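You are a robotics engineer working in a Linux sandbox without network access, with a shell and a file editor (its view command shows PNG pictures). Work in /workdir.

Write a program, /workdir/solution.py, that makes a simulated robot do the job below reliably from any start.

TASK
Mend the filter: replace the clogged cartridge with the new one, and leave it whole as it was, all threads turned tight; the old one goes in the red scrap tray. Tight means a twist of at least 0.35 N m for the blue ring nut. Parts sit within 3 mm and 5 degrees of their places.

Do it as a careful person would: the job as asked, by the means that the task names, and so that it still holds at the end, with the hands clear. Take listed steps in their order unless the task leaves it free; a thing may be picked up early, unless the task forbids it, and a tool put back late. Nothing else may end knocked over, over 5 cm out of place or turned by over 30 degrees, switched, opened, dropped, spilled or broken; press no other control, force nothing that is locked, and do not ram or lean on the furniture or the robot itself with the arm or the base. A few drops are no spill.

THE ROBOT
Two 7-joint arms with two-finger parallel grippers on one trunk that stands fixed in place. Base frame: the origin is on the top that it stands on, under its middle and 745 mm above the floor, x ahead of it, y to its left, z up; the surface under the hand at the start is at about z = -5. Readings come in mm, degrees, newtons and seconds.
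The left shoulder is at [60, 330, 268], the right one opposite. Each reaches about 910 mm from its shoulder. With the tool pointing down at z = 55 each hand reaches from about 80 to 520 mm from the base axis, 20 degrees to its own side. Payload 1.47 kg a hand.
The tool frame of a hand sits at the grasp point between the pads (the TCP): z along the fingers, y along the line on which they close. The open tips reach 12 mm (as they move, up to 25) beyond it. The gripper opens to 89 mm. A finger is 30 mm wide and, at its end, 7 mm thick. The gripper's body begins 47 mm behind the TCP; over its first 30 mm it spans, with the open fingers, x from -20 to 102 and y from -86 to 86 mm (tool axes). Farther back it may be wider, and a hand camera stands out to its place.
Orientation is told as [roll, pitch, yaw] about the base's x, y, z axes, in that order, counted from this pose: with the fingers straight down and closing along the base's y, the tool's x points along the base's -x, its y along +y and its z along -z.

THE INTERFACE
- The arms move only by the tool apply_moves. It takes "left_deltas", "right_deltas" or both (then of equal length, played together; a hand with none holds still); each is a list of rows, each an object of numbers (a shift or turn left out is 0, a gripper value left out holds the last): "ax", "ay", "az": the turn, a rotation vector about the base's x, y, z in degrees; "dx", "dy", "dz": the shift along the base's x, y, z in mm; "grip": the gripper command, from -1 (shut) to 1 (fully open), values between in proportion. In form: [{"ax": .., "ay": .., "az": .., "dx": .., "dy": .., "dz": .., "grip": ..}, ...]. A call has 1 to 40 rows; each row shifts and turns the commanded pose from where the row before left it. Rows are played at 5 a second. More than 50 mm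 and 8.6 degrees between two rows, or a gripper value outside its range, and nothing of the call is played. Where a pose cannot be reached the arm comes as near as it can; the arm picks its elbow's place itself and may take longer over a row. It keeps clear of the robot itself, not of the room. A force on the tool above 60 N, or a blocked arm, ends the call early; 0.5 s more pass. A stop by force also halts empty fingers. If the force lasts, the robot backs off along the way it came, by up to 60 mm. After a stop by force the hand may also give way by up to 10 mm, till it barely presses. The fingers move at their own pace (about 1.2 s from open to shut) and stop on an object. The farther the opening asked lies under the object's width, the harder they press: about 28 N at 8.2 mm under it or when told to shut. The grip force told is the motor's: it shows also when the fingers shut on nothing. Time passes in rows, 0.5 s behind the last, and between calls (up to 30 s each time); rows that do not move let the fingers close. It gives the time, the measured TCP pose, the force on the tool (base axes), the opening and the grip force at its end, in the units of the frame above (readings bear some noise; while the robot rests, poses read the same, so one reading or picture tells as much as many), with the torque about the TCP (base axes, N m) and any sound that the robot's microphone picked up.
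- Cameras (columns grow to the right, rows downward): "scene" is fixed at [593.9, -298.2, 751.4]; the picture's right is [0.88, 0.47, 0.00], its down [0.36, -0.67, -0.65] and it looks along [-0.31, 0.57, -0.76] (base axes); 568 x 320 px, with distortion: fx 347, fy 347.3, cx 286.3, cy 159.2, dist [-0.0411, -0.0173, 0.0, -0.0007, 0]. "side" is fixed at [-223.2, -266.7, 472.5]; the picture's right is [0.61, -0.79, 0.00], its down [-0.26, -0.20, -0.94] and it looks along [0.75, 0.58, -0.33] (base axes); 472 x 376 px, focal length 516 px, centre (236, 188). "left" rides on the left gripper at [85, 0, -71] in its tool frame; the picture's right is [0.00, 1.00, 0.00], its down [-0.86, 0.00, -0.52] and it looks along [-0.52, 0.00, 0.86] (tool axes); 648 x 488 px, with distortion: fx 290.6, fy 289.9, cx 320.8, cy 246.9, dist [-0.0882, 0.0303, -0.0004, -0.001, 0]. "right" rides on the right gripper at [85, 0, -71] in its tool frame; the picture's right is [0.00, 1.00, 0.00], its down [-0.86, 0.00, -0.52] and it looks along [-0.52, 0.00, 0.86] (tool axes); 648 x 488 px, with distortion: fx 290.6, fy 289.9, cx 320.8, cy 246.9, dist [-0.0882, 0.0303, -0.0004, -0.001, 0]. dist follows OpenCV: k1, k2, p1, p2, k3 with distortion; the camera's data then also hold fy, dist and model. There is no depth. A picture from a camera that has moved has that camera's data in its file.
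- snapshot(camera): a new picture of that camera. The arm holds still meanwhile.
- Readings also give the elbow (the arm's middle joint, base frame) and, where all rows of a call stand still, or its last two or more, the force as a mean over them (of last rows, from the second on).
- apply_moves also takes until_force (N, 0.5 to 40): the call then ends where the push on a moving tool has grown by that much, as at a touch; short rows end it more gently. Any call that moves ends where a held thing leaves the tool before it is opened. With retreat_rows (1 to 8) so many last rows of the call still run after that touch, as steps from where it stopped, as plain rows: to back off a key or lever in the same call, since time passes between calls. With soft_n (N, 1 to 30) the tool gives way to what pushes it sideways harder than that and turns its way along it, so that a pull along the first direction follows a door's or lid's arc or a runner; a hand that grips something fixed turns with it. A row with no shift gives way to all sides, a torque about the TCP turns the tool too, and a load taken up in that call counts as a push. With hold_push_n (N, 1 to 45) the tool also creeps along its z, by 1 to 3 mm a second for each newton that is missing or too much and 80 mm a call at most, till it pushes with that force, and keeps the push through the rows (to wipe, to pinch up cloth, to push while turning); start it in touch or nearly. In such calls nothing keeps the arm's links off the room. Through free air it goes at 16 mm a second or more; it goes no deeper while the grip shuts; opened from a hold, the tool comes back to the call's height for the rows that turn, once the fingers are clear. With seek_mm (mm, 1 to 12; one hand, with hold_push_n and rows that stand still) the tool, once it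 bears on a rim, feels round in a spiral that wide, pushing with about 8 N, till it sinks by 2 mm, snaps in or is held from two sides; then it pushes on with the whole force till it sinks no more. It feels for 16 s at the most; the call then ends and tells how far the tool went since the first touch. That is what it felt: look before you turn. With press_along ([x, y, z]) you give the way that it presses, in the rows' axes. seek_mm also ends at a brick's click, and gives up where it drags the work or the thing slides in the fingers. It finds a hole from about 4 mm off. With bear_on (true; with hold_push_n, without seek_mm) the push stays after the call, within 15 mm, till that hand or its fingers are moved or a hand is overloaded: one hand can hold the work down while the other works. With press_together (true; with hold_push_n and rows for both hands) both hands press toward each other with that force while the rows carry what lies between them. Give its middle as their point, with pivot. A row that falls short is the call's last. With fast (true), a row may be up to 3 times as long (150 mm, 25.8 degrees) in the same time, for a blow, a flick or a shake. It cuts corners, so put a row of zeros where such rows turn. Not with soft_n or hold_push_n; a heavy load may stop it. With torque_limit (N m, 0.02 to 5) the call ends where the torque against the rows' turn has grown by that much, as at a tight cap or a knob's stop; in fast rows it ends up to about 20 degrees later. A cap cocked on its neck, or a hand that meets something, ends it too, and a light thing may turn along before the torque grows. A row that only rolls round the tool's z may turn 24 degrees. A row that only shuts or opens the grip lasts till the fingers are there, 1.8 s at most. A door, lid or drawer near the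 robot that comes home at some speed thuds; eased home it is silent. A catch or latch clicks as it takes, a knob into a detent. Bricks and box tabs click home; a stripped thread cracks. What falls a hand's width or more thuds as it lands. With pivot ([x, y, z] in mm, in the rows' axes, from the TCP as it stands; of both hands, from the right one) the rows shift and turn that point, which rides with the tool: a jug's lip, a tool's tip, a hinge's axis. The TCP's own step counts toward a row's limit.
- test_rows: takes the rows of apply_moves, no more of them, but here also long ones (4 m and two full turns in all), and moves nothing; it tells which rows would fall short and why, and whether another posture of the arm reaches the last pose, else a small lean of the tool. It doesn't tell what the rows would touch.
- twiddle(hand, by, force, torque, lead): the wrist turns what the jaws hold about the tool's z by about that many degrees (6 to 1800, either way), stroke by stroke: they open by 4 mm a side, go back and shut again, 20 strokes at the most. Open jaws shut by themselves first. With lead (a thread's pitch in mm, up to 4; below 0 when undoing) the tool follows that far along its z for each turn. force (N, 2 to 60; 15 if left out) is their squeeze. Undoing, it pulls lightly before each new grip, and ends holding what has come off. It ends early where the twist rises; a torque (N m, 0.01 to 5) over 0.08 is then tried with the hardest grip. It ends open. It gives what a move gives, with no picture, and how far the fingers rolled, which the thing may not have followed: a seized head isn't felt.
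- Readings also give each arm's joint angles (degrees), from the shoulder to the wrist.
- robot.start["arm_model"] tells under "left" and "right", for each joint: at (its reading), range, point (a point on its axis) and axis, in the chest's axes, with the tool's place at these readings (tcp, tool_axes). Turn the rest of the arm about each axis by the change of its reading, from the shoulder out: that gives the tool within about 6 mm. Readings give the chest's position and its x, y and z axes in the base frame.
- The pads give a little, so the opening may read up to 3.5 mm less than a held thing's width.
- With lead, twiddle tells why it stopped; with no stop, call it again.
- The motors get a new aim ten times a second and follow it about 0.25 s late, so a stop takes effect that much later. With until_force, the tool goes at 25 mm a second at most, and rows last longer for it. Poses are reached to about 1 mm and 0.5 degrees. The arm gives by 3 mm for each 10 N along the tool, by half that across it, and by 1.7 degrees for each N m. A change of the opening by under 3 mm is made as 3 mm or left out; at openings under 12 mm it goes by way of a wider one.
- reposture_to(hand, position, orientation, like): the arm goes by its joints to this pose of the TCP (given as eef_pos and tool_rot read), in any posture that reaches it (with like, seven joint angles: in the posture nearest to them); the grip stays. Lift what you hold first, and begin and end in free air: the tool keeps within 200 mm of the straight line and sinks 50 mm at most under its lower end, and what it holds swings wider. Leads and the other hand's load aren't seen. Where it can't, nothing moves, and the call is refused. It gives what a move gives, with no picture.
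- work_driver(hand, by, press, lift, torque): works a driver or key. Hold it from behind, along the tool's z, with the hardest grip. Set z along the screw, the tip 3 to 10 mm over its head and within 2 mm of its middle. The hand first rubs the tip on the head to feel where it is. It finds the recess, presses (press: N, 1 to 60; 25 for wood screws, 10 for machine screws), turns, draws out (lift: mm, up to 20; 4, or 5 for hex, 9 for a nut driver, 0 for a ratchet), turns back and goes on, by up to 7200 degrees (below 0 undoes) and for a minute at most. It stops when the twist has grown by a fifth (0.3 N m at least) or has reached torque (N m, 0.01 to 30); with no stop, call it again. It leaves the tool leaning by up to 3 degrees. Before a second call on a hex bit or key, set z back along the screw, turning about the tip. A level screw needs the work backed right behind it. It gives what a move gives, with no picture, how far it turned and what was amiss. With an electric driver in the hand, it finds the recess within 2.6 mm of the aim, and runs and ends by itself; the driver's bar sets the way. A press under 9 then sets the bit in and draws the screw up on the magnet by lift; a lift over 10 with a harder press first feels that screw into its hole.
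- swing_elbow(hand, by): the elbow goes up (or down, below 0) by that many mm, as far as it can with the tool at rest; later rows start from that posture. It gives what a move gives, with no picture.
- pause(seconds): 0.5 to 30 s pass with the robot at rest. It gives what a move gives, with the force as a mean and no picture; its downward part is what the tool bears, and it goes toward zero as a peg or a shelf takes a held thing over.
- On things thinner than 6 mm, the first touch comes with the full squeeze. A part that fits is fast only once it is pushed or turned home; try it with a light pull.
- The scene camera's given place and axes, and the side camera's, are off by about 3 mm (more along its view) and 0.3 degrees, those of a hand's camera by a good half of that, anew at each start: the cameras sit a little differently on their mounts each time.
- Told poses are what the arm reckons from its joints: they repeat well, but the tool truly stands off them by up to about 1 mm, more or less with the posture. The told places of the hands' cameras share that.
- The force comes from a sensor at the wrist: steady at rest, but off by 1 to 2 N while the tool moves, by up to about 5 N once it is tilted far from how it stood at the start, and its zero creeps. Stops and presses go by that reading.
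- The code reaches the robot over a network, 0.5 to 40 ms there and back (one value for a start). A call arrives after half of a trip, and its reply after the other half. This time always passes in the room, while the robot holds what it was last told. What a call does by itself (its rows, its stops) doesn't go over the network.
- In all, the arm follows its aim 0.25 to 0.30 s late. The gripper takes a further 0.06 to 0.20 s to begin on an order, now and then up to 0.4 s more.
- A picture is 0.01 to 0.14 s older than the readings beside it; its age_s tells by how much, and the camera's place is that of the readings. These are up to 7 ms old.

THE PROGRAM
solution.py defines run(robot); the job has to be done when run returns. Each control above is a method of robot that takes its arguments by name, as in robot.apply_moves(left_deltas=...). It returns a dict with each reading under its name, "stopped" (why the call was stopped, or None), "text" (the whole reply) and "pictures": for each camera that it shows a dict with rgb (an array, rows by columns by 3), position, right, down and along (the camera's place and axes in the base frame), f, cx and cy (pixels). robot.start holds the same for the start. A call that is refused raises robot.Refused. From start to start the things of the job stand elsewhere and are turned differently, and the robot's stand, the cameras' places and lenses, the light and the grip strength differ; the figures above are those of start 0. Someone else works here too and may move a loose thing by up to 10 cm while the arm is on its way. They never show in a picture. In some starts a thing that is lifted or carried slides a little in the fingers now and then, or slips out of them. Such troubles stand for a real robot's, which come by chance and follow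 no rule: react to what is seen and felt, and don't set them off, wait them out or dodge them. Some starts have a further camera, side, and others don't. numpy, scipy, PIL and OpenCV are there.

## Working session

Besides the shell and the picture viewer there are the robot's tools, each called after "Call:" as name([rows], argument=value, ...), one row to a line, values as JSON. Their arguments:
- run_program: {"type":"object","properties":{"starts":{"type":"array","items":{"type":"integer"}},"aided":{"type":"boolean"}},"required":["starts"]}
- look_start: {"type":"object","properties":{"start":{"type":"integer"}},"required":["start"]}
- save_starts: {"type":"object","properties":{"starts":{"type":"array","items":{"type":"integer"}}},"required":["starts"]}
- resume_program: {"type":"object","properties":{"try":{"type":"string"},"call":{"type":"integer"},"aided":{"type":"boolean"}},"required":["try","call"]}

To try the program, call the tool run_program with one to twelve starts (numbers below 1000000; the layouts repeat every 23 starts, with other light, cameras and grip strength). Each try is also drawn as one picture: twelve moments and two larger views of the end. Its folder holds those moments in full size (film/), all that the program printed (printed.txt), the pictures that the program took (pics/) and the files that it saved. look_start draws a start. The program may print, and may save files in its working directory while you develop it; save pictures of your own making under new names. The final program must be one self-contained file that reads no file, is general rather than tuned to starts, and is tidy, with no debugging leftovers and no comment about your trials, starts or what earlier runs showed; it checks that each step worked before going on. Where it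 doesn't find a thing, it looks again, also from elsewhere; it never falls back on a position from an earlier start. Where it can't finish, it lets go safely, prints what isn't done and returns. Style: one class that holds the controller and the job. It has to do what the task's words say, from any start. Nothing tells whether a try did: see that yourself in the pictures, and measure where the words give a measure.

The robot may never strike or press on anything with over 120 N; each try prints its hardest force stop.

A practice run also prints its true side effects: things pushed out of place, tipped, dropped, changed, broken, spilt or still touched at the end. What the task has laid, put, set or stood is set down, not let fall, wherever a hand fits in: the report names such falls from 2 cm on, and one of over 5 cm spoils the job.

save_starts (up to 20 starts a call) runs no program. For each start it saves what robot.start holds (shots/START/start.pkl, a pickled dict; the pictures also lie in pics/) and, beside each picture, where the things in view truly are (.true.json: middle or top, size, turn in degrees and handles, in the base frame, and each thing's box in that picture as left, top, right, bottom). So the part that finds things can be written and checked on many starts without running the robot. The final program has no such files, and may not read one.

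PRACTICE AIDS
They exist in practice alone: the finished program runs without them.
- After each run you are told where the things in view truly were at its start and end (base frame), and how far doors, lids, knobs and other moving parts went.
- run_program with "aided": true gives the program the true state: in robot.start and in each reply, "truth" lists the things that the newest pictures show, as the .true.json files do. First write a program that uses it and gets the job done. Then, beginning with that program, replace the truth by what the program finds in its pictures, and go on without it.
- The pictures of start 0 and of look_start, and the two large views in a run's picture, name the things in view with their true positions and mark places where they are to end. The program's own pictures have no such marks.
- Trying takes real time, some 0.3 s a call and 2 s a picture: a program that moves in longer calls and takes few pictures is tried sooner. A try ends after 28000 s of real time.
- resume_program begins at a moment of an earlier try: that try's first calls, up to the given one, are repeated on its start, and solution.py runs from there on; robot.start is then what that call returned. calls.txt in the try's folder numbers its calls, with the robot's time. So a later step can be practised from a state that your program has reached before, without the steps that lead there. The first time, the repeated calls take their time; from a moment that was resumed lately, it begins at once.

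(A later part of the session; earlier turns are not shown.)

View /workdir/v.png

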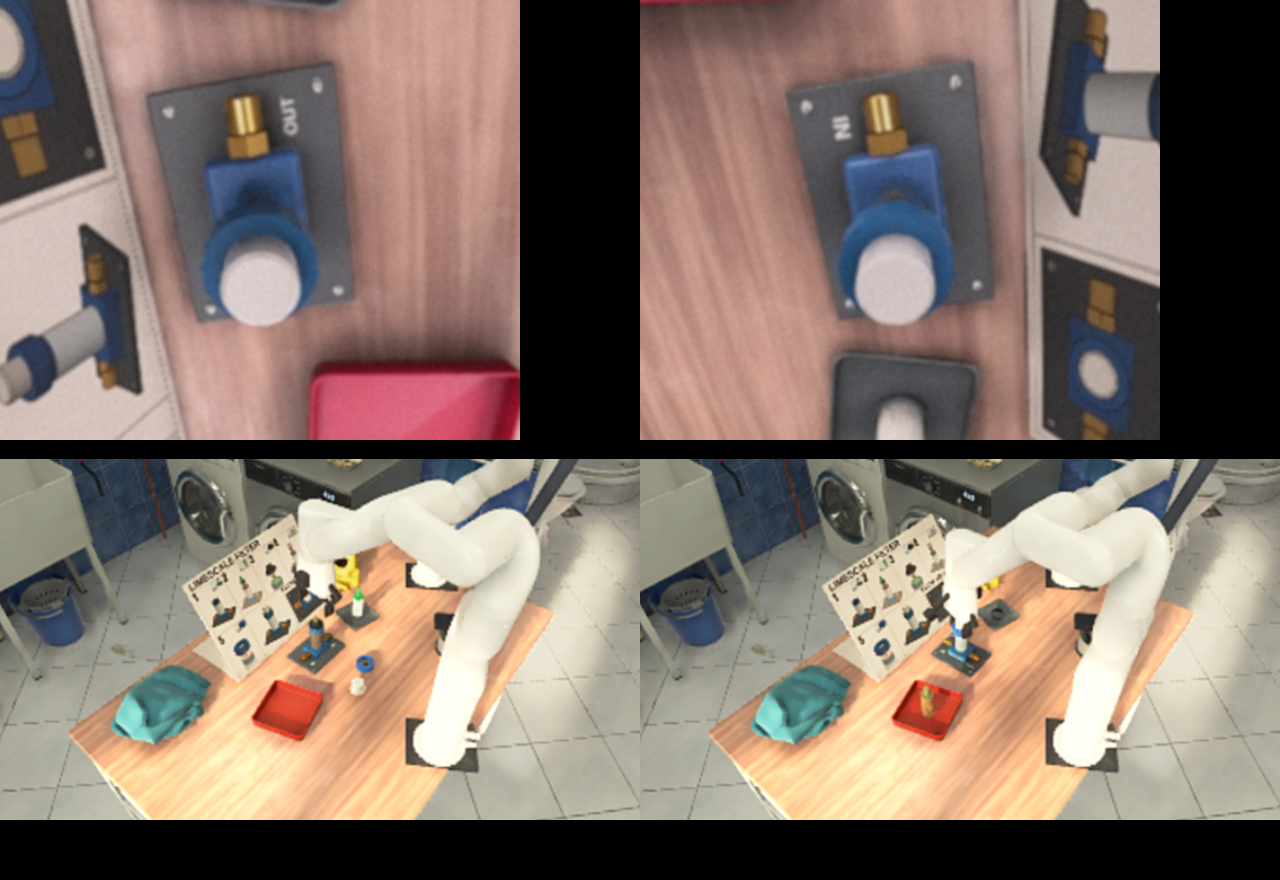

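```bash
cd /workdir && for r in 024_start34 024_start43 022_start33 024_start37; do echo $r; awk "/\* press \('new/{f=1} f" runs/$r/log.txt | grep -E 'true (new|black|white|limescale filter \[)|\* press|\* tighten|\* release' | sed -E 's/ +/ /g; s/, /,/g; s/ cartridge| filter| disc//g; s/sag.*//' | tr '\n' ';' | cut -c1-1100; echo; done
```

```text
024_start34
 * press ('new',) 0.46; * release ('new',) [397.07 63.1 106.37] [ 0. -0. 1.] ; true new [397,63,27,132,-113,0]; true black seal [414,90,165,182,-119,0]; * press ('seal',) 0.97; * release ('seal',) [397.92 62.95 106.29] [-0. -0. 1.] ; true black seal [397,62,106,123,-119,0]; true white dome [415,89,164,194,-121,0]; * press ('dome',) -0.18; * release ('dome',) [396.47 61.23 106.34] [0. 0. 1.] ; true new [396,62,27,132,-114,1]; true black seal [396,61,106,123,-121,0]; true white dome [396,61,110,141,-121,0]; * tighten 6.57; true new [337,93,27,132,159,1]; true white dome [337,94,110,140,153,0]; true limescale [338,94,-5,106,152,0]; * tighten -0.03; true new [329,96,27,132,138,1]; true white dome [329,97,110,140,131,0]; true limescale [329,96,-5,106,130,0];

024_start43
 * press ('new',) 73.42; * release ('new',) [377.22 63.55 107.37] [-0.01 0. 1. ] ; true new [377,63,29,133,-115,0]; true black seal [398,90,162,179,-120,0]; * press ('seal',) -0.44; * release ('seal',) [376.44 62.21 108.61] [-0.01 -0. 1. ] ; true new [377,62,29,133,-115,1]; true black seal [377,62,108,125,-119,0]; true white dome [398,87,161,191,-121,0]; * press ('dome',) -0.04; * release ('dome',) [378.01 62.48 108.51] [-0.01 -0. 1. ] ; true white dome [378,62,112,142,-121,0]; * tighten 7.18; true new [375,62,29,133,-118,1]; true white dome [374,62,112,142,-125,0]; true limescale [375,62,-3,108,-124,0];

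022_start33
 * press ('new',) 75.1; * release ('new',) [450.34 151.61 111.31] [-0.01 0.01 1. ] ; true new [450,152,31,138,-72,0]; true limescale [449,152,-2,112,-97,0]; true black seal [465,185,170,188,177,0]; * press ('seal',) -0.56; * release ('seal',) [450.52 152.01 111.56] [-0. 0. 1.] ; true black seal [450,152,112,130,177,0]; true white dome [464,184,169,200,-74,0]; * press ('dome',) -0.13; * release ('dome',) [451.7 150.47 112.08] [0. 0. 1.] ; true black seal [451,151,112,130,177,0]; true white dome [451,151,116,147,-74,0]; * tighten 5.16; true new [448,151,31,138,-79,0]; true white dome [448,151,116,147,-78,0]; true limescale [447,151,-2,112,-103,0];

024_start37
 * press ('new',) -1.13; * release ('new',) [434.99 123.35 99.86] [0. 0. 1.] ; true new [435,123,24,125,-98,0]; true black seal [449,158,157,173,179,0]; * press ('seal',) -0.65; * release ('seal',) [434.21 122.87 100.14] [ 0. -0. 1.] ; true black seal [434,123,100,117,179,0]; true white dome [449,157,156,185,-148,0]; * press ('dome',) -0.26; * release ('dome',) [434.68 123.35 101.23] [0. 0.01 1. ] ; true white dome [435,123,104,134,-148,0]; * tighten 4.9; true new [432,124,24,125,-102,0]; true white dome [431,125,104,134,-151,0]; true limescale [431,125,-8,101,-152,0];
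```

```bash
cd /workdir && cat build.sh && wc -l src/*.py && cat src/a_vision.py
```

```text
cd /workdir
if [ "$1" = dev ]; then cat src/a_vision.py src/b_job.py dev/tail.py $2 > solution.py; else cat src/a_vision.py src/b_job.py > solution.py; fi
python3 -m pyflakes solution.py 2>/dev/null || python3 -m py_compile solution.py
  371 src/a_vision.py
  957 src/b_job.py
 1328 total
"""Replace the clogged cartridge of the limescale filter and screw the filter tight again.

The left hand does the work. It finds each part with its own camera, by fitting the outline of a
model made of stacked drums. The right hand holds the old cartridge when other parts stick on it.
Lengths are in mm, angles in degrees and forces in newtons.
"""
from collections import namedtuple
from contextlib import suppress
from itertools import chain, islice, product

import cv2
import numpy as np
from scipy.optimize import least_squares
from scipy.spatial.transform import Rotation

Drum = namedtuple("Drum", "radius low high paint bore", defaults=(0.0,))
Part = namedtuple("Part", "tips width waist girth side mouth inside seated")
Pose = namedtuple("Pose", "origin axis size")
View = namedtuple("View", "position axes lens slopes grain paints clear")
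Outline = namedtuple("Outline", "edge tangent patch paint")
Miss = namedtuple("Miss", "hand waist")

UP = np.array([0.0, 0.0, 1.0])
LEVEL = np.array([1.0, 1.0, 0.0])

# The parts at nominal size, with heights counted from the rim of the neck of the assembled filter.
# A pile is a tuple of parts that sit on one another, the top one first.
NUT, DOME, SEAL, OLD, NEW, NECK = "ring nut", "dome", "seal disc", "clogged cartridge", "new cartridge", "filter"
CARTRIDGES = (OLD, NEW)
ASSEMBLY = (NEW, SEAL, DOME, NUT)
SHAPES = {
    NUT: (Drum(26.2, -9, 8, "blue", 22.5), Drum(26.2, 8, 12.2, "blue", 17.2)),
    DOME: (Drum(21.8, 4, 7.4, "white", 13), Drum(16.5, 7.4, 34, "white")),
    SEAL: (Drum(21.8, 0, 3.8, "black", 7.5), Drum(11.5, 3.8, 18, "black", 7.5)),
    OLD: (Drum(17, -84, -6, "brown"), Drum(17.4, -6, -0.8, None), Drum(6.9, -0.8, 26, None)),
    NEW: (Drum(17, -84, -6, "white"), Drum(17.4, -6, -0.8, "green"), Drum(6.9, -0.8, 26, "green")),
    NECK: (Drum(21.7, -15.5, 0, "blue", 19),),
}
# tips, width: where the fingertips go when they come from above, and how wide the part is there.
# waist, girth: the same for a grip from the side. side: how far it leans when it lies on its side.
# mouth, inside, seated: its height over its seat where it meets the part below, has gone in, and looks seated.
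PARTS = {
    NUT: Part(tips=-5.5, width=52.5, waist=1.5, girth=52.5, side=90, mouth=45, inside=11, seated=4),
    DOME: Part(tips=12, width=32, waist=5.7, girth=43, side=101, mouth=22, inside=11, seated=4),
    SEAL: Part(tips=6.5, width=23.2, waist=2, girth=43, side=126, mouth=26, inside=23.5, seated=4),
    OLD: Part(tips=3, width=14, waist=-38, girth=34.5, side=90, mouth=84, inside=81, seated=8),
    NEW: Part(tips=3, width=14, waist=-38, girth=34.5, side=90, mouth=84, inside=81, seated=8),
}
SEEN = {NUT: 0.33, DOME: 0.33, SEAL: 0.22, OLD: 0.18, NEW: 0.28, NECK: 0.3}  # the likeness from which a part counts as seen


def unit(vector):
    return vector / np.maximum(np.linalg.norm(vector, axis=-1, keepdims=True), 1e-9)


def ramp(value, low, high):
    return np.clip((value - low) / (high - low), 0, 1)


def apart(points, other):
    """The level distance."""
    return np.linalg.norm((points - other)[..., :2], axis=-1)


def turn_of(angles):
    return Rotation.from_euler("xyz", angles, degrees=True)


def best_first(found):
    return sorted(found, key=lambda item: -item[0])


def grid(reach, step):
    """A level square of points around the origin."""
    ticks = np.arange(-round(reach / step), round(reach / step) + 1) * step
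    return np.stack(np.meshgrid(ticks, ticks, [0.0]), -1)[:, :, 0]


def shape_of(pile, lifted=(), lift=0.0):
    """The drums of a pile, some of its parts lifted; what is sunk in the filter is left out."""
    drums = []
    for name in pile:
        floor = -7 if NECK in pile and name in CARTRIDGES else -np.inf
        rise = lift if name in lifted else 0
        drums += [drum._replace(low=max(drum.low + rise, floor), high=drum.high + rise)
                  for drum in SHAPES[name] if drum.high + rise > floor + 2]
    return drums


def top_shape(pile):
    """The drums by which a pile is found. On the filter, only the top part counts, and the dome inside the nut."""
    top = pile[:2] if pile[:2] == (NUT, DOME) else pile[:1]
    return shape_of((*top, NECK))[:-1] if NECK in pile[1:] else shape_of(pile)


def shifted(pose, shift):
    return pose._replace(origin=pose.origin + shift)


def waist_of(pile, pose):
    return pose.origin + PARTS[pile[-1]].waist * pose.size * pose.axis


def resting(pile, point, axis, size):
    """The pose of a pile that rests on the level of a point, with its waist over it."""
    sag = max(drum.radius * np.hypot(*axis[:2]) - end * axis[2] for drum in shape_of(pile) for end in (drum.low, drum.high))
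    return Pose(point + size * (sag * UP - PARTS[pile[-1]].waist * axis * LEVEL), axis, size)


def foot_of(pile, pose):
    """The point under a pile's waist, at the level of its lowest edge."""
    return pose.origin - resting(pile, 0 * UP, pose.axis, pose.size).origin


def resting_axes(pile):
    """The ways that a pile's axis may point once it has fallen on a level surface."""
    slender = pile[-1] in CARTRIDGES
    lying = [turn_of([0, PARTS[pile[-1]].side, yaw]).apply(UP) for yaw in range(0, 360, 15 if slender else 30)]
    return lying + ([UP] if slender else [UP, -UP])


def make_view(picture):
    """The camera model, the edge maps and the paint maps of a picture."""
    image = cv2.GaussianBlur(picture["rgb"].astype(np.float32), (0, 0), 0.8)
    slopes = [cv2.Sobel(image, cv2.CV_32F, i, 1 - i, scale=1 / 8) for i in (1, 0)]
    doubled = ((slopes[0] + 1j * slopes[1]) ** 2).sum(2)
    doubled /= np.abs(doubled) + 60
    grain = cv2.GaussianBlur(np.dstack([doubled.real, doubled.imag]), (0, 0), 1.0)
    red, green, blue = cv2.split(image)
    value = image.max(2)
    tint = (value - image.min(2)) / (value + 15)
    warmth = (red - blue) / (red + 15)
    hue = (green - blue) / (np.abs(red - blue) + 15)
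    paints = {
        "blue": ramp((blue - red) / (blue + 15), 0.12, 0.3) * ramp((blue - green) / (blue + 15), 0.0, 0.1),
        "green": ramp((green - np.maximum(red, blue)) / (green + 15), 0.05, 0.18),
        "red": ramp((red - green) / (red + 15), 0.25, 0.75) * ramp(hue, 0.36, 0.26),
        "white": ramp(tint, 0.38, 0.22) * ramp(value, 60, 100),
        "black": ramp(tint, 0.4, 0.25) * ramp(value, 135, 95),
        "wood": np.maximum(ramp(warmth, -0.06, 0.0) * ramp(value, 50, 70), ramp(image.min(2), 200, 220)),
        "brown": ramp(warmth, 0.2, 0.42) * ramp(hue, 0.0, 0.25) * ramp(hue, 0.8, 0.62),
    }
    lens = (picture["f"], picture.get("fy", picture["f"]), picture["cx"], picture["cy"], *picture.get("dist", [0] * 5))
    axes = np.array([picture["right"], picture["down"], picture["along"]], float)
    return View(np.array(picture["position"], float), axes, lens, slopes, grain, paints, np.ones_like(value))


def remount(view, mount):
    """The view with its camera shifted and turned on its mount, along its own axes."""
    turn = Rotation.from_rotvec(mount[3:], degrees=True).as_matrix()
    return view._replace(position=view.position + mount[:3] @ view.axes, axes=turn.T @ view.axes)


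def project(view, points):
    fx, fy, cx, cy, k1, k2, p1, p2, k3 = view.lens
    local = (points - view.position) @ view.axes.T
    depth = np.maximum(local[..., 2], 1.0)
    x, y = local[..., 0] / depth, local[..., 1] / depth
    r2 = np.minimum(x * x + y * y, 2.5)
    radial = 1 + r2 * (k1 + r2 * (k2 + r2 * k3))
    return np.stack([fx * (x * radial + 2 * p1 * x * y + p2 * (r2 + 2 * x * x)) + cx,
                     fy * (y * radial + 2 * p2 * x * y + p1 * (r2 + 2 * y * y)) + cy], -1)


def sample(image, pixels):
    """The image's values at an array of pixels with two leading axes; zero outside it."""
    return cv2.remap(image, np.clip(pixels, -9, 9999).astype(np.float32), None, cv2.INTER_LINEAR)


def hide(view, bodies):
    """The view without the pixels that these convex bodies cover."""
    clear = view.clear.copy()
    for corners in bodies:
        cv2.fillConvexPoly(clear, cv2.convexHull(np.round(project(view, corners)).astype(np.int32)), 0)
    return view._replace(clear=clear)


def circle(radius, height, spacing):
    """Points on a level circle, and its tangents there."""
    angle = np.linspace(0, 2 * np.pi, max(6, int(2 * np.pi * radius / spacing)), endpoint=False)
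    spoke = np.stack([np.cos(angle), np.sin(angle), 0 * angle], 1)
    return radius * spoke + height * UP, np.cross(UP, spoke)


def frame_of(axis, toward):
    side = unit(np.cross(axis, toward + np.array([1e-3, 2e-3, 3e-3])))
    return np.array([np.cross(side, axis), side, axis])


def bodies_of(shape, pose, margin):
    """Points around each drum of a shape."""
    return [pose.origin + pose.size * np.vstack([circle(drum.radius + margin, height, 6)[0] for height in (
        drum.low - margin, drum.high + margin)]) @ frame_of(pose.axis, 0) for drum in shape]


def in_sight(shape, points, eye):
    """Which points no drum hides from the eye, all in the shape's own frame."""
    ray = eye - points
    a, b, c = (ray[:, :2] ** 2).sum(1) + 1e-9, (ray * points)[:, :2].sum(1), (points[:, :2] ** 2).sum(1)
    free = np.ones(len(points), bool)
    for drum in shape:
        root = np.sqrt(np.maximum(b * b - a * (c - (drum.radius - 0.3) ** 2), 0))
        ends = (np.array([[drum.low + 0.3], [drum.high - 0.3]]) - points[:, 2]) / (ray[:, 2] + 1e-9)
        span = np.array([np.maximum((-b - root) / a, ends.min(0)).clip(0), np.minimum((root - b) / a, ends.max(0))])
        free &= (span[1] <= span[0]) | (a * span ** 2 + 2 * b * span + c < (drum.bore + 0.3) ** 2).all(0)
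    return free


def outline(shape, pose, eye, spacing):
    """The points on edges and on painted faces that the eye sees, as offsets from the origin."""
    frame = frame_of(pose.axis, eye - pose.origin)
    eye = frame @ (eye - pose.origin) / pose.size
    edges, patches, paints = [], [np.zeros((0, 3))], []
    rims = [(radius, end, drum.paint) for drum in shape for end in (drum.low, drum.high)
            for radius in (drum.radius, drum.bore) if radius]
    edges += [circle(*rim[:2], spacing) for rim in rims if rims.count(rim) == 1]
    for drum in shape:
        heights = np.arange(drum.low + spacing / 2, drum.high, spacing)
        near = drum.radius / max(eye[0], drum.radius)
        for sign in (-1, 1):
            flank = drum.radius * np.array([near, sign * np.sqrt(1 - near ** 2), 0])
            edges.append((flank + heights[:, None] * UP, np.tile(UP, (len(heights), 1))))
        if drum.paint:
            belts = np.linspace(drum.low, drum.high, 3 + int((drum.high - drum.low) / (5 * spacing)))[1:-1]
            rings = [(drum.radius, height) for height in belts]
            rings += [(max(drum.radius - 3, (drum.radius + drum.bore) / 2), end) for end in (drum.low, drum.high)]
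            patches.append(np.vstack([circle(*ring, 2 * spacing)[0] for ring in rings]))
            paints += [drum.paint] * len(patches[-1])
    edge, tangent = (np.vstack(column) for column in zip(*edges))
    patch = np.vstack(patches)
    seen, shown = in_sight(shape, edge, eye), in_sight(shape, patch, eye)
    return Outline(pose.size * edge[seen] @ frame, tangent[seen] @ frame,
                   pose.size * patch[shown] @ frame, np.array(paints)[shown])


def normals(view, points, tangents):
    along = unit(project(view, points + 0.2 * tangents) - project(view, points))
    return along[:, ::-1] * [1, -1]


def likeness(shape, pose, view, shifts=np.zeros((1, 3)), spacing=3.0):
    """How well, from 0 to 1, edges and paint agree with the shape, for each shift of its pose.

    Edges count only as far as they agree in all directions, so that a straight border scores little.
    """
    def weighted(values, pixels):
        weights = sample(view.clear, pixels)
        return values * weights / np.maximum(weights.sum(1, keepdims=True), 0.3 * weights.shape[1])

    line = outline(shape, pose, view.position, spacing)
    origins = (pose.origin + shifts)[:, None]
    nx, ny = normals(view, pose.origin + line.edge, line.tangent).T
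    doubled = np.stack([nx * nx - ny * ny, 2 * nx * ny], 1)
    pixels = project(view, origins + line.edge)
    support = weighted(np.einsum("spk,pk->sp", sample(view.grain, pixels), doubled), pixels)
    balanced = support.sum(1).clip(0) ** 2 - ((support @ doubled) ** 2).sum(1)
    score = np.sqrt(balanced.clip(0) / (1 - (doubled.mean(0) ** 2).sum()))
    for paint in set(line.paint):
        pixels = project(view, origins + line.patch[line.paint == paint])
        score *= weighted(sample(view.paints[paint], pixels), pixels).sum(1) ** (1 / len(set(line.paint)))
    return score


def search(shape, guesses, views, reach, keep=8):
    """The best (likeness, pose) among the guessed poses, each shifted level by up to reach."""
    def best(pose, shifts, spacing):
        scores = np.mean([likeness(shape, pose, view, shifts, spacing) for view in views], 0)
        return scores.max(), shifted(pose, shifts[scores.argmax()])

    cells, coarse, fine = (grid(*span).reshape(-1, 3) for span in ((reach, 80), (min(reach, 40), 3), (2.5, 0.5)))
    found = best_first(best(shifted(pose, cell), coarse, 6.0) for pose in guesses for cell in cells)
    return best_first(best(pose, fine, 3.0) for _, pose in found[:keep])[0]


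def nearest_edges(view, pixels, across, reach):
    """For each pixel, a strong edge close by along its normal, and the weight of that edge."""
    steps = np.arange(-reach - 1, reach + 1.1, 0.25)
    spots = pixels[:, None] + steps[:, None] * across[:, None]
    slope = sum(sample(view.slopes[i], spots) * across[:, i, None, None] for i in (0, 1))
    strength = cv2.GaussianBlur(np.linalg.norm(slope, axis=2), (9, 1), 1.5)
    peaks = strength[:, 1:-1] * (strength[:, 1:-1] > np.maximum(strength[:, :-2], strength[:, 2:]))
    pick = np.arange(len(pixels)), (np.sqrt(peaks) * np.exp(-(steps[1:-1] / reach) ** 2)).argmax(1)
    return spots[:, 1:-1][pick], ramp(peaks[pick], 2, 16) * sample(view.clear, pixels[None])[0]


def refine(shape, pose, views, shift, lean=(0, 0, 0), growth=0.0, slack=0.0):
    """Fit the pose to the edges in the views; return it and a correction of the camera's mount.

    shift, lean, growth and slack tell how far its origin, axis and size and the mount may be off.
    """
    def unpack(values):
        change = np.zeros(len(spread))
        change[spread > 0] = values * spread[spread > 0]
        return change[:3], Rotation.from_rotvec(change[3:6], degrees=True).as_matrix(), 1 + change[6], change[7:]

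    def pixels_of(values):
        offset, turn, scale, mount = unpack(values)
        return [project(remount(view, mount), pose.origin + offset + scale * line.edge @ turn.T)
                for view, line in zip(views, lines)]

    def misfit(values, goals, reach):
        errors = np.concatenate([((pixels - goal) * across).sum(1) * weight for pixels, across, (goal, weight)
                                 in zip(pixels_of(values), acrosses, goals)])
        return np.concatenate([np.sign(errors) * np.sqrt(np.log1p((errors / (0.3 * reach)) ** 2)), values])

    spread = np.array([*shift, *lean, growth] + [slack] * 3 + [slack / 10] * 3, float)
    lines = [outline(shape, pose, view.position, 2.0) for view in views]
    acrosses = [normals(view, pose.origin + line.edge, line.tangent) for view, line in zip(views, lines)]
    values = np.zeros((spread > 0).sum())
    for reach in (5, 3, 2, 2):
        goals = [nearest_edges(*each, reach) for each in zip(views, pixels_of(values), acrosses)]
        values = least_squares(misfit, values, args=(goals, reach), max_nfev=25).x
    offset, turn, scale, mount = unpack(values)
    return Pose(pose.origin + offset, turn @ pose.axis, pose.size * scale), mount


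def measure(shape, pose, views, rises, reach):
    """The (likeness, pose) of a shape that stands about as guessed, but higher or lower or to one side."""
    _, pose = search(shape, [shifted(pose, rise * UP) for rise in rises], views, reach)
    pose, _ = refine(shape, pose, views, (5, 5, 5), (0, 0, 0) if pose.axis[2] == 1 else (5, 5, 5))
    return min(likeness(shape, pose, view)[0] for view in views), pose


def make_out(pile, guesses, views):
    """Each (likeness, pose) that a fallen pile may have near the guesses; it may lie aslant on something."""
    def swung(pose, turn):
        axis = unit(pose.axis + np.radians(turn) @ frame_of(pose.axis, 0))
        return Pose(waist_of(pile, pose) - PARTS[pile[-1]].waist * pose.size * axis, axis, pose.size)

    def climb(pose):
        for step in (14, 14, 8, 4):
            tries = [shifted(swung(pose, turn), rise * step * UP) for turn in grid(step, step).reshape(-1, 3) for rise in (-0.4, 0, 0.4)]
            _, pose = search(shape, tries, views, 6, keep=4)
        return measure(shape, pose._replace(axis=UP) if pose.axis[2] > 0.993 else pose, views, [0], 3)

    shape = shape_of(pile)
    starts = best_first(search(shape, [guess], views, 40) for guess in guesses)
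    return [climb(pose) for _, pose in starts[:6]]


def find_tray(view, centre):
    """The middle of the red tray in the level plane through centre, or None."""
    step = 3
    plane = centre + grid(480, step)
    red = sample(view.paints["red"] * view.clear, project(view, plane))
    squares = []
    for level in (0.2, 0.35, 0.5, 0.65, 0.8):
        mask = cv2.morphologyEx((red > level).astype(np.uint8), cv2.MORPH_OPEN, np.ones((3, 3)))
        for contour in cv2.findContours(mask, cv2.RETR_EXTERNAL, cv2.CHAIN_APPROX_SIMPLE)[0]:
            middle, sides, _ = cv2.minAreaRect(contour)
            if 110 < step * min(sides) and step * max(sides) < 220:
                fill = (cv2.contourArea(contour) + cv2.contourArea(cv2.convexHull(contour))) / 2 / max(sides) ** 2
                squares.append((fill, plane[0, 0] + step * np.array([*middle, 0])))
    fill, middle = max(squares, key=lambda item: item[0], default=(0, None))
    return middle if fill > 0.6 else None


def room_map(view, centre, hidden):
    """Points of the level plane through centre, and how far around each the table looks bare.

    What the hand and its load cover counts as bare if hidden is 1, and as taken if it is 0.
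    """
    step = 2
    plane = centre + grid(480, step)
    contrast = np.sqrt(sum(slope ** 2 for slope in view.slopes).sum(2))
    plain = (contrast < 20) * view.paints["wood"] * view.clear + hidden * (1 - view.clear)
    _, labels, stats, _ = cv2.connectedComponentsWithStats((sample(plain, project(view, plane)) < 0.6).astype(np.uint8))
    bare = (labels == 0) | (stats[labels, cv2.CC_STAT_AREA] < 30)
    room = step * cv2.distanceTransform(bare.astype(np.uint8), cv2.DIST_L2, 5)
    _, labels, stats, _ = cv2.connectedComponentsWithStats((room > 20).astype(np.uint8))
    return plane, room * (stats[labels, cv2.CC_STAT_AREA] * step ** 2 > 170 ** 2)
```

```bash
cd /workdir && sed -n 1,480p src/b_job.py
```

```text
NECK_HEIGHT = 118  # of its rim over the table
DOME_TOP = 36
TRAY_FLOOR = 4
TIGHT = 0.35  # N m
MAX_STEPS, MAX_SETBACKS = 150, 24
LEFT_BASE, RIGHT_BASE = np.array([60.0, 330.0, 0.0]), np.array([60.0, -330.0, 0.0])
LOOKOUTS = (((265, 150, 450), -130), ((370, -70, 400), -120), ((400, 330, 400), -130), ((330, 130, 400), 40))
HANDOVER, HANDOVER_WRIST = np.array([340.0, 130.0, 390.0]), 105
# Places of the right hand when it points level, each with the bearing of its fingers.
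STATIONS = {"in": ((340, 130, 350), 70), "near": ((299, 17, 350), 70), "aside": ((415, -100, 350), 48)}
WRISTS = (-90, -60, -120, -30, -150, 0, 30, 60, 90, 120, 150)  # angles of the last joint, the handiest first
PROBES = ((0, 0), (2.2, 0), (-2.2, 0), (0, 2.2), (0, -2.2), (4.4, 0), (-4.4, 0))  # where to feel for an opening
OPEN = 89
PALM = 47  # from the grasp point back to the gripper's body
PAD = 8  # from the fingertips back to the place on the pads that grips
STIFFNESS = 1.7  # of the left arm, in newtons per mm downward
# Points on the left hand in its own frame, which is the base's when it points down: z is up, the camera at -x.
HAND = np.array([(x, y, z) for xs, half, heights in (((-17, 17), 50, (10,)), ((-38, 20), 80, (47,)),
                                                     ((-102, -70), 45, (47, 100)), ((-40, 40), 70, (77, 130, 180)),
                                                     ((-110, 0, 110), 100, (250,)))
                 for x in xs for y in np.linspace(-half, half, 5) for z in heights])


def tip_length(gap):
    """How far the fingertips reach beyond the grasp point at this opening."""
    return np.sqrt(55 ** 2 - (gap / 2 - 9) ** 2) - 30


def pad_depth(tilt):
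    """How far the corner of a tilted finger lies under the place that grips."""
    return PAD * np.cos(np.radians(tilt)) + 12 * abs(np.sin(np.radians(tilt)))


def wrapped(angle):
    return (angle + 180) % 360 - 180


def bearing_of(vector):
    return np.degrees(np.arctan2(vector[1], vector[0]))


def lean_of(axis):
    """How far an axis leans from upright toward x."""
    return np.degrees(np.arctan2(axis[0], axis[2])) if axis[2] > -0.99 else 180.0


def yaw_for(point, wrist):
    """The left hand's yaw over a point, with its last joint at about this angle."""
    return bearing_of(point - LEFT_BASE) + 180 + wrist


def row(shift=(0, 0, 0), turn=(0, 0, 0)):
    return dict(zip(("dx", "dy", "dz", "ax", "ay", "az"), map(float, (*shift, *turn))))


def rows_between(start, goal, step, turn):
    """Rows from one pose of the left hand to another, on a way that keeps off the arm's base."""
    change = goal - start
    count = int(np.ceil(max(np.linalg.norm(change[:3]) / step, np.linalg.norm(change[3:]) / turn, 1)))
    path = np.linspace(start, goal, count + 1)
    radii = apart(path[:, :3], LEFT_BASE)
    path[:, :3] += unit((path[:, :3] - LEFT_BASE) * LEVEL) * (min(radii[0], radii[-1], 260) - radii).clip(0)[:, None]
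    return [row(b[:3] - a[:3], (turn_of(b[3:]) * turn_of(a[3:]).inv()).as_rotvec(degrees=True)) for a, b in zip(path, path[1:])]


def grip_order(gap):
    return float(np.clip(2 * gap / OPEN - 1, -1, 1))


def room_from(posts, points):
    """How far the points stay from upright posts, each given as (x, y, z of its top, radius)."""
    posts = np.array(posts, float)[:, None]
    return np.maximum(apart(posts[..., :3], points) - posts[..., 3], points[..., 2] - posts[..., 2]).min()


class FilterMender:
    """Drives the arms and does the job. A step that did not work raises RuntimeError."""

    def __init__(self, robot):
        self.robot = robot
        self.reading = robot.start
        self.aim = np.array([*self.reading["left_eef_pos"], *self.reading["left_tool_rot"]])  # as commanded
        self.mount = np.zeros(6)  # the left camera's error on its mount
        self.size = 1.0
        self.table = -5.0
        self.tray = None
        self.spares = None
        self.rear = None  # the way from the filter to the leaflet behind it
        self.fixtures = [(0, 0, 900, 60), (*LEFT_BASE[:2], 300, 80), (*RIGHT_BASE[:2], 300, 80)]
        self.overview = None
        self.places = {}  # the pose of each part that is neither astray nor in the left hand
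        self.astray = {}  # the piles that have fallen, and where each was last
        self.load = ()  # the pile in the left hand,
        self.hold = None  # its pose in the hand,
        self.square = True  # and whether it was gripped upright, from straight above
        self.misses = []  # the grips that failed
        self.helper = "rest"  # where the right hand is: at rest or at one of its stations
        self.scrapped = False
        self.pulls = 0  # how often the nut has been pulled against its stop
        self.tight = False
        self.done = False

    # ---- The arms

    def read(self, name, hand="left"):
        return np.array(self.reading[f"{hand}_{name}"])

    def force(self):
        return np.array(self.reading.get("left_mean force", self.reading["left_wrist_force"]))

    def wrist(self):
        return self.read("joint angles")[6]

    def play(self, rows, hand="left", **limits):
        """Play the rows, and tell whether they ran to their end."""
        for first in range(0, len(rows), 40):
            self.reading = self.robot.apply_moves(**{f"{hand}_deltas": rows[first:first + 40]}, **limits)
            if self.reading["stopped"]:
                return False
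        return True

    def grip(self, gap, hand="left"):
        self.play([{"grip": grip_order(gap)}, {}], hand)
        return self.read("finger_gap", hand)

    def measured(self):
        """The left hand's pose, with its yaw unwrapped by the wrist's angle."""
        pose = np.concatenate([self.read("eef_pos"), self.read("tool_rot")])
        pose[5] += 360 * np.round((yaw_for(pose[:3], self.wrist()) - pose[5]) / 360)
        return pose

    def move(self, position=None, angles=None, step=30.0, turn=8.0, gap=None, settle=True, **limits):
        """Move the left hand; return False where one of the limits stopped it."""
        start = self.aim
        goal = np.concatenate([start[:3] if position is None else position, start[3:] if angles is None else angles])
        rows = rows_between(start, goal, step, turn)
        if gap is not None:
            rows[0]["grip"] = grip_order(gap)
        through = self.play(rows + [{}, {}] * settle, **limits)
        if through:
            self.aim = goal
        elif "row's line" in self.reading["text"]:
            change = goal - start
            self.aim = start + change * ((self.read("eef_pos") - start[:3]) @ change[:3]) / (change[:3] @ change[:3])
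        else:
            self.aim = self.measured()
        self.check_load()
        if not through and not limits:
            raise RuntimeError(f"the left arm was {self.reading['stopped']}")
        shortfall = through * (np.linalg.norm(self.read("eef_pos") - goal[:3]) - np.linalg.norm(self.force()))
        if shortfall > 15 or "out of reach" in self.reading["text"]:
            self.aim = self.measured()
        if shortfall > 15:
            raise RuntimeError("the left arm fell short")
        return through

    def lift(self, height, **options):
        return self.move(self.aim[:3] + height * UP, **options)

    def roll(self, angle, turn=23.0, **options):
        return self.move(angles=self.aim[3:] + angle * UP, turn=turn, **options)

    def ease(self, position, angles=None, **options):
        """Move the left hand slowly, where it should touch nothing."""
        if not self.move(position, angles, step=8, until_force=8, **options):
            raise RuntimeError("something is in the way of the left hand")

    def bear_down(self, push, twist=0.0):
        """Press on what is gripped with this force. The arm springs outward as it gives, so its aim is drawn in."""
        force = self.force()
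        give = (UP + 0.3 * unit((self.aim[:3] - LEFT_BASE) * LEVEL)) * (push - force[2]) / STIFFNESS
        self.move(self.aim[:3] - 0.9 * give + 0.3 * force * LEVEL, self.aim[3:] + twist * UP, step=5, turn=2)

    def reposture(self, hand, position, angles, like):
        self.reading = self.robot.reposture_to(hand=hand, position=list(map(float, position)), like=list(map(float, like)),
                                               orientation=wrapped(np.array(angles, float)).tolist())
        if self.reading["stopped"]:
            raise RuntimeError(f"the {hand} arm was {self.reading['stopped']}")

    def straighten(self):
        """Bring the left arm into its working posture, high over the table and with the elbow up."""
        self.lift(420 - self.aim[2], settle=False)
        place, wrist = LOOKOUTS[0]
        yaw = yaw_for(np.array(place), wrist)
        self.reposture("left", place, [0, 0, yaw], [180 + wrist - yaw, -15, 0, 70, 0, 85, wrist])
        self.aim = np.array([*place, 0, 0, yaw])

    def safe_height(self):
        """The height at which the left hand and its load pass over the filter."""
        hanging = 20
        if self.load:
            hanging = np.linalg.norm(np.vstack(bodies_of(shape_of(self.load), self.hold, 0)), axis=1).max()
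        return self.table + (NECK_HEIGHT + 36) * self.size + 15 + hanging

    def travel(self, point, yaw, height=0.0, gap=None):
        """Rise clear of the work, if need be of the leaflet too, and go over a point with the fingers down."""
        if self.aim[2] < self.safe_height() - 3:
            self.lift(self.safe_height() - self.aim[2], step=20, settle=False)
        if np.abs(self.aim[3:5]).max() > 5:
            self.move(angles=self.aim[3:] * UP, settle=False)
        if np.abs(self.read("joint angles")[[2, 4]]).max() > 55 and not self.load and self.helper == "rest":
            with suppress(self.robot.Refused):
                self.straighten()
        goal = np.array([*point[:2], max(height, self.safe_height()), 0, 0, yaw])
        rooms = [self.clearance(pose) for pose in np.linspace(self.aim, goal, 20)]
        if min(rooms) < min(rooms[0], rooms[-1], 0):
            self.lift(self.safe_height() + 130 - self.aim[2], settle=False)
            self.move(goal[:3] * LEVEL + self.aim[2] * UP, goal[3:], settle=False)
        self.move(goal[:3], goal[3:], gap=gap)

    def within_reach(self, pose):
        """Whether the left hand can go over a pose, tilt, and come down to it."""
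        over = np.array([*pose[:2], max(pose[2], self.safe_height()), *pose[3:]])
        way = [self.aim, over * [1, 1, 1, 0, 0, 1], over, pose]
        rows = [each for a, b in zip(way, way[1:]) for each in rows_between(a, b, 60, 18)]
        return "fall short" not in self.robot.test_rows(left_deltas=rows)["text"]

    def steer(self, point, yaw, lever=0.0):
        """Bring the load upright to a point; return the level error at lever along its axis."""
        axis = self.hold.axis
        angles = [np.degrees(np.arctan2(axis[1], axis[2])), -np.degrees(np.arcsin(axis[0])), yaw]
        self.move(point - turn_of(angles).apply(self.hold.origin), angles, step=12)
        now = self.held_pose()
        return (now.origin + lever * now.axis - point) * LEVEL

    def held_pose(self):
        turn = turn_of(self.read("tool_rot"))
        return Pose(self.read("eef_pos") + turn.apply(self.hold.origin), turn.apply(self.hold.axis), self.size)

    # ---- What is where

    def pile_with(self, name):
        origin = self.places[name].origin
        return tuple(other for other in SHAPES if other in self.places and apart(self.places[other].origin, origin) < 8
                     and abs(self.places[other].origin[2] - origin[2]) < 120)

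    def on_table(self):
        """The poses of the parts that the right hand does not hold either."""
        return {name: pose for name, pose in self.places.items() if pose.origin[2] < HANDOVER[2] - 80}

    def rise_of(self, pose):
        """How far a part stands over its seat on the filter."""
        return pose.origin[2] - self.places[NECK].origin[2]

    def sits(self, name, within=None):
        """Whether a part is upright on the filter, and seated or no more than this over its seat."""
        return (name in self.pile_with(NECK) and self.places[name].axis[2] == 1
                and self.rise_of(self.places[name]) < (within or PARTS[name].seated))

    def ready_for(self, name):
        """Whether the filter holds just the parts that go on before this one."""
        before = ASSEMBLY[:ASSEMBLY.index(name)]
        return all(map(self.sits, before)) and set(self.pile_with(NECK)) <= {NECK, *before, name}

    def lose(self, pile, point):
        for name in pile:
            self.places.pop(name, None)
        self.astray[pile] = point
        self.scrapped &= OLD not in pile

    def lade(self, pile):
        for name in pile:
            self.places.pop(name, None)
        self.load = pile

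    def unload(self):
        pile, pose, self.load = self.load, self.held_pose(), ()
        if pose.axis[2] > 0.99:
            self.places.update(dict.fromkeys(pile, pose._replace(axis=UP)))
        else:
            self.lose(pile, waist_of(pile, pose))

    def check_load(self):
        reason = self.reading["stopped"] or ""
        if self.load and ("left hand" in reason and "left the tool" in reason or self.read("finger_gap") < 8):
            pile, self.load = self.load, ()
            self.lose(pile, self.read("eef_pos"))
            raise RuntimeError(f"the {pile[0]} slipped out of the fingers")

    def solids(self, but=()):
        """The robot, the leaflet and the parts, as posts."""
        return self.fixtures + [(*(pose.origin + SHAPES[name][-1].high * self.size * UP), 28)
                                for name, pose in self.on_table().items() if name not in but]

    def low_things(self):
        """The trays and the filter's base, as posts."""
        if self.tray is None:
            return []
        neck = self.places[NECK].origin
        return [(*place[:2], self.table + height, radius) for place, height, radius in (
            (self.tray, 33, 105), (self.spares, 18, 75), (neck, 10, 92), (neck, 48, 60))]

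    def clearance(self, pose, but=()):
        """How far the left hand's body, in this pose, stays from the table and what is on it."""
        posts = self.solids(but) + self.low_things() + [(0, 0, self.table, 2000)]
        return room_from(posts, pose[:3] + turn_of(pose[3:]).apply(HAND))

    def misses_at(self, point):
        return sum(np.linalg.norm(point - miss.waist) < 25 for miss in self.misses)

    def credit(self, pile, pose):
        """How much a sighting counts: nothing in the table or in another thing, and less for each grip that failed there."""
        waist = waist_of(pile, pose)
        possible = foot_of(pile, pose)[2] > self.table - 6 and room_from(self.solids(), waist) > -12
        return possible * 0.85 ** self.misses_at(waist)

    # ---- Looking

    def look(self, at_load=False):
        """A view from the left hand, without the gripper and, unless wanted, without its load."""
        view = remount(make_view(self.robot.snapshot(camera="left")["pictures"]["left"]), self.mount)
        gap = self.read("finger_gap")
        sections = ((tip_length(gap) + 1, 11, gap / 2 + 9), (tip_length(gap) - 30, 17, gap / 2 + 24), (-PALM, 17, 90))
        finger = np.array([[x, y, -z] for z, half, outer in sections for x in (-half, half) for y in (gap / 2 - 1, outer)])
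        body = np.array([[x, y, PALM] for x in (-38, 20) for y in (-90, 90)])
        turn = turn_of(self.read("tool_rot"))
        view = hide(view, [self.read("eef_pos") + turn.apply(part) for part in (finger, finger * [1, -1, 1], body)])
        if self.load and not at_load:
            view = hide(view, bodies_of(shape_of(self.load), self.held_pose(), 2 if self.square else 6))
        return view

    def muted(self, view):
        """The view with fainter edges on the parts whose places are known."""
        known = [body for name, pose in self.on_table().items() for body in bodies_of(SHAPES[name], pose, 2)]
        return view._replace(grain=view.grain * (0.4 + 0.6 * hide(view, known).clear[..., None]))

    def lookouts(self):
        """Views of the whole work place, from one place after another."""
        for place, wrist in LOOKOUTS:
            place = np.array(place, float)
            self.travel(place, yaw_for(place, wrist), place[2], gap=None if self.load else OPEN)
            yield self.look()

    def views_of(self, point, wrists=(90, -90), height=0.0):
        """Views of a point, one for each wrist angle, from as nearly over it as the hand has room to turn."""
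        over = point * LEVEL + max(height, point[2] + 80, self.safe_height()) * UP
        for place in np.linspace(over, HANDOVER, 30):
            if apart(place, LEFT_BASE) < 620 and min(self.clearance([*place, 0, 0, yaw]) for yaw in range(0, 360, 30)) > 15:
                break
        views = []
        for wrist in wrists:
            yaw = yaw_for(place, wrist)
            if apart(self.aim[:3], place) < 1 and self.aim[2] > place[2] - 1 and not self.aim[3:5].any():
                self.roll(yaw - self.aim[5], settle=False)
            offset = turn_of([0, 0, yaw]).apply([35 if self.load else 0, 0, 0])
            self.travel(place + offset, yaw, place[2], gap=None if self.load else OPEN)
            views.append(self.look())
        return views

    def sightings(self, pile, guesses, views):
        """Poses anywhere on the table that look like a pile: the good ones at once, the doubtful ones last."""
        cells = [cell for cell in (HANDOVER * LEVEL + grid(480, 80)).reshape(-1, 3) if apart(cell, LEFT_BASE) < 720 and cell[0] > 0]
        doubtful = []
        for view in views:
            found = (search(shape_of(pile), [shifted(guess, cell) for guess in guesses], [view], 40, keep=2) for cell in cells)
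            found = best_first((score * self.credit(pile, pose), pose) for score, pose in found)
            yield from (pose for score, pose in found[:3] if score > SEEN[pile[-1]])
            doubtful += found
        yield from (pose for score, pose in best_first(doubtful) if score > 0.08)

    def find_tray(self, view):
        for view in chain([view], self.lookouts()):
            middle = find_tray(view, HANDOVER * LEVEL + (self.table + 20) * UP)
            if middle is not None:
                return middle
        raise RuntimeError("the scrap tray is nowhere to be seen")

    def locate(self, pile):
        """Measure a pile from two opposite sides, so that the camera's errors cancel; it may have been moved."""
        shape, last = top_shape(pile), self.places[pile[0]]
        pose = last
        for _ in range(2):
            views = self.views_of(pose.origin)
            score, pose = measure(shape, pose, views, range(-16, 17, 4), 15)
            if score > SEEN[pile[0]] * (1 if pose.axis[2] == 1 else 0.55) or pile == (OLD,) and self.helper_holds():
                for name in pile:
                    covered = name == NECK or NECK in pile and name != pile[0]
                    self.places[name] = shifted(self.places[name], (pose.origin - last.origin) * LEVEL) if covered else pose
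                return pose
            _, pose = search(shape, [last], self.views_of(last.origin, height=last.origin[2] + 200), 160)
        if pile != (NECK,):
            self.lose(pile[:1] if NECK in pile else pile, last.origin)
        raise RuntimeError(f"the {pile[0]} is not where it was")

    def find_on(self, pile, base):
        """See whether a pile that is astray has fallen upright on a base, and if so note its place."""
        pose = self.places[base]
        rises = np.arange(0, min(PARTS[pile[-1]].mouth, 45) + 12, 4)
        shape = top_shape((*pile, *self.pile_with(base), NECK))
        score, found = measure(shape, pose, self.views_of(pose.origin + rises[-1] / 2 * UP), rises, 6)
        if score > SEEN[pile[0]] and apart(found.origin, pose.origin) < 7 and found.origin[2] > pose.origin[2] - 4:
            self.places.update(dict.fromkeys(pile, found))
            del self.astray[pile]
        return pile not in self.astray

    def leads(self, pile, lying):
        """Points on which a fallen pile may rest, the likeliest first."""
        last, neck = self.astray[pile] * LEVEL + self.table * UP, self.places[NECK].origin
        guesses = [shifted(pose, self.table * UP) for pose in lying]
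        sighted = (foot_of(pile, pose) for pose in self.sightings(pile, guesses, map(self.muted, self.lookouts())))
        tray, visited = self.tray * LEVEL + self.table * UP, []
        for point in chain([last], islice(sighted, 2), [neck, tray], islice(sighted, 12), last + circle(90, 0, 90)[0]):
            if all(np.linalg.norm(point - other) > 25 for other in visited):
                visited.append(point)
                yield point

    def recover(self, pile):
        """Find a pile that has fallen. If only its lowest part is found, the others stay astray."""
        if apart(self.astray[pile], self.places[NECK].origin) < 120 and self.find_on(pile, NECK):
            return
        lying = [resting(pile, 2 * UP, axis, self.size) for axis in resting_axes(pile)]
        found = [(0.0, None, pile)]
        for count, point in enumerate(self.leads(pile, lying)):
            views = [self.muted(view) for view in self.views_of(point + 60 * UP)]
            guesses = [shifted(pose, point + rise * UP) for pose in lying for rise in (0, 15, 30)]
            for parts in {pile, pile[-1:]}:
                found += [(score * self.credit(parts, pose) * (1 if parts == pile else 0.7), pose, parts)
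                          for score, pose in make_out(parts, guesses, views)]
            score, pose, parts = best_first(found)[0]
            if score > SEEN[pile[-1]] * max(1.5 - 0.08 * count, 0.7):
                self.places.update(dict.fromkeys(parts, pose))
                point = self.astray.pop(pile)
                self.astray.update({(name,): point for name in pile if name not in parts})
                return
        raise RuntimeError(f"the {pile[-1]} is nowhere to be seen")

    def recheck_hold(self):
        """See whether the load has slid in the fingers since it was gripped, and allow for that."""
        shape, view = shape_of(self.load), self.look(at_load=True)
        turn = turn_of(self.read("tool_rot")).inv()
        view = view._replace(position=turn.apply(view.position - self.read("eef_pos")), axes=turn.apply(view.axes))
        slides = np.arange(-20, 20.1, 0.5)[:, None] * UP
        scores = likeness(shape, self.hold, view, slides)
        if scores.max() > max(0.2, 1.4 * scores[np.abs(slides[:, 2]) <= 2].max()):
            self.hold = shifted(self.hold, slides[scores.argmax()])

    def feel_height(self):
        """Touch the top of the dome, and correct the camera's error in height by it."""
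        top = self.places[DOME].origin + (DOME_TOP * self.size + tip_length(0)) * UP
        self.grip(0)
        self.move(top + 12 * UP, step=10)
        self.lift(-22, step=1.5, until_force=3)
        error = self.read("eef_pos")[2] - top[2]
        self.lift(15, settle=False)
        if abs(error) < 7:
            self.mount[:3] += error * self.overview.axes[:, 2]
            self.table += error
            self.places = {name: shifted(pose, error * UP) for name, pose in self.places.items()}

    def survey(self):
        """Find the things, and measure the filter's size and the camera's error on it."""
        self.overview = next(self.lookouts())
        shape = shape_of((NUT, DOME))
        guesses = [Pose((self.table + NECK_HEIGHT * size) * UP, UP, size) for size in (0.93, 1.0, 1.07)]
        for pose in islice(self.sightings((NUT, DOME), guesses, chain([self.overview], self.lookouts())), 8):
            views = self.views_of(pose.origin, (-90, 90), 280) + self.views_of(pose.origin, (150, 30, -90))
            _, pose = search(shape, [shifted(pose, rise * UP) for rise in range(-20, 21, 4)], views, 18)
            pose, mount = refine(shape, pose, views, (5, 5, 8), growth=0.05, slack=1.5)
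            if min(likeness(shape, pose, remount(view, mount))[0] for view in views) > SEEN[NUT]:
                break
        else:
            raise RuntimeError("the filter is nowhere to be seen")
        self.places = dict.fromkeys((NUT, DOME, SEAL, OLD, NECK), pose)
        self.mount, self.size, self.table = self.mount + mount, pose.size, pose.origin[2] - NECK_HEIGHT * pose.size
        self.feel_height()
        self.overview = next(self.lookouts())
        guess = resting((NEW,), (self.table + TRAY_FLOOR) * UP, UP, self.size)
        spare = next(self.sightings((NEW,), [guess], chain([self.overview], self.lookouts())), None)
        if spare is None:
            raise RuntimeError("the new cartridge is nowhere to be seen")
        self.places[NEW], self.spares, self.tray = spare, spare.origin, self.find_tray(self.overview)
        rear = turn_of([0, 0, -6]).apply(unit(np.cross(self.tray - self.spares, UP)))
        self.rear = rear * np.sign(rear @ (pose.origin - LEFT_BASE / 2))
        self.fixtures += [(*(pose.origin + back * self.rear + along * np.cross(UP, self.rear))[:2], top, 30)
                          for back, top in ((125, 100), (155, 190), (190, 270), (240, 270), (290, 270), (340, 270))
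                          for along in range(-255, 256, 30)]
        self.fixtures.append((*self.spares[:2], self.table + 35, 28))
```

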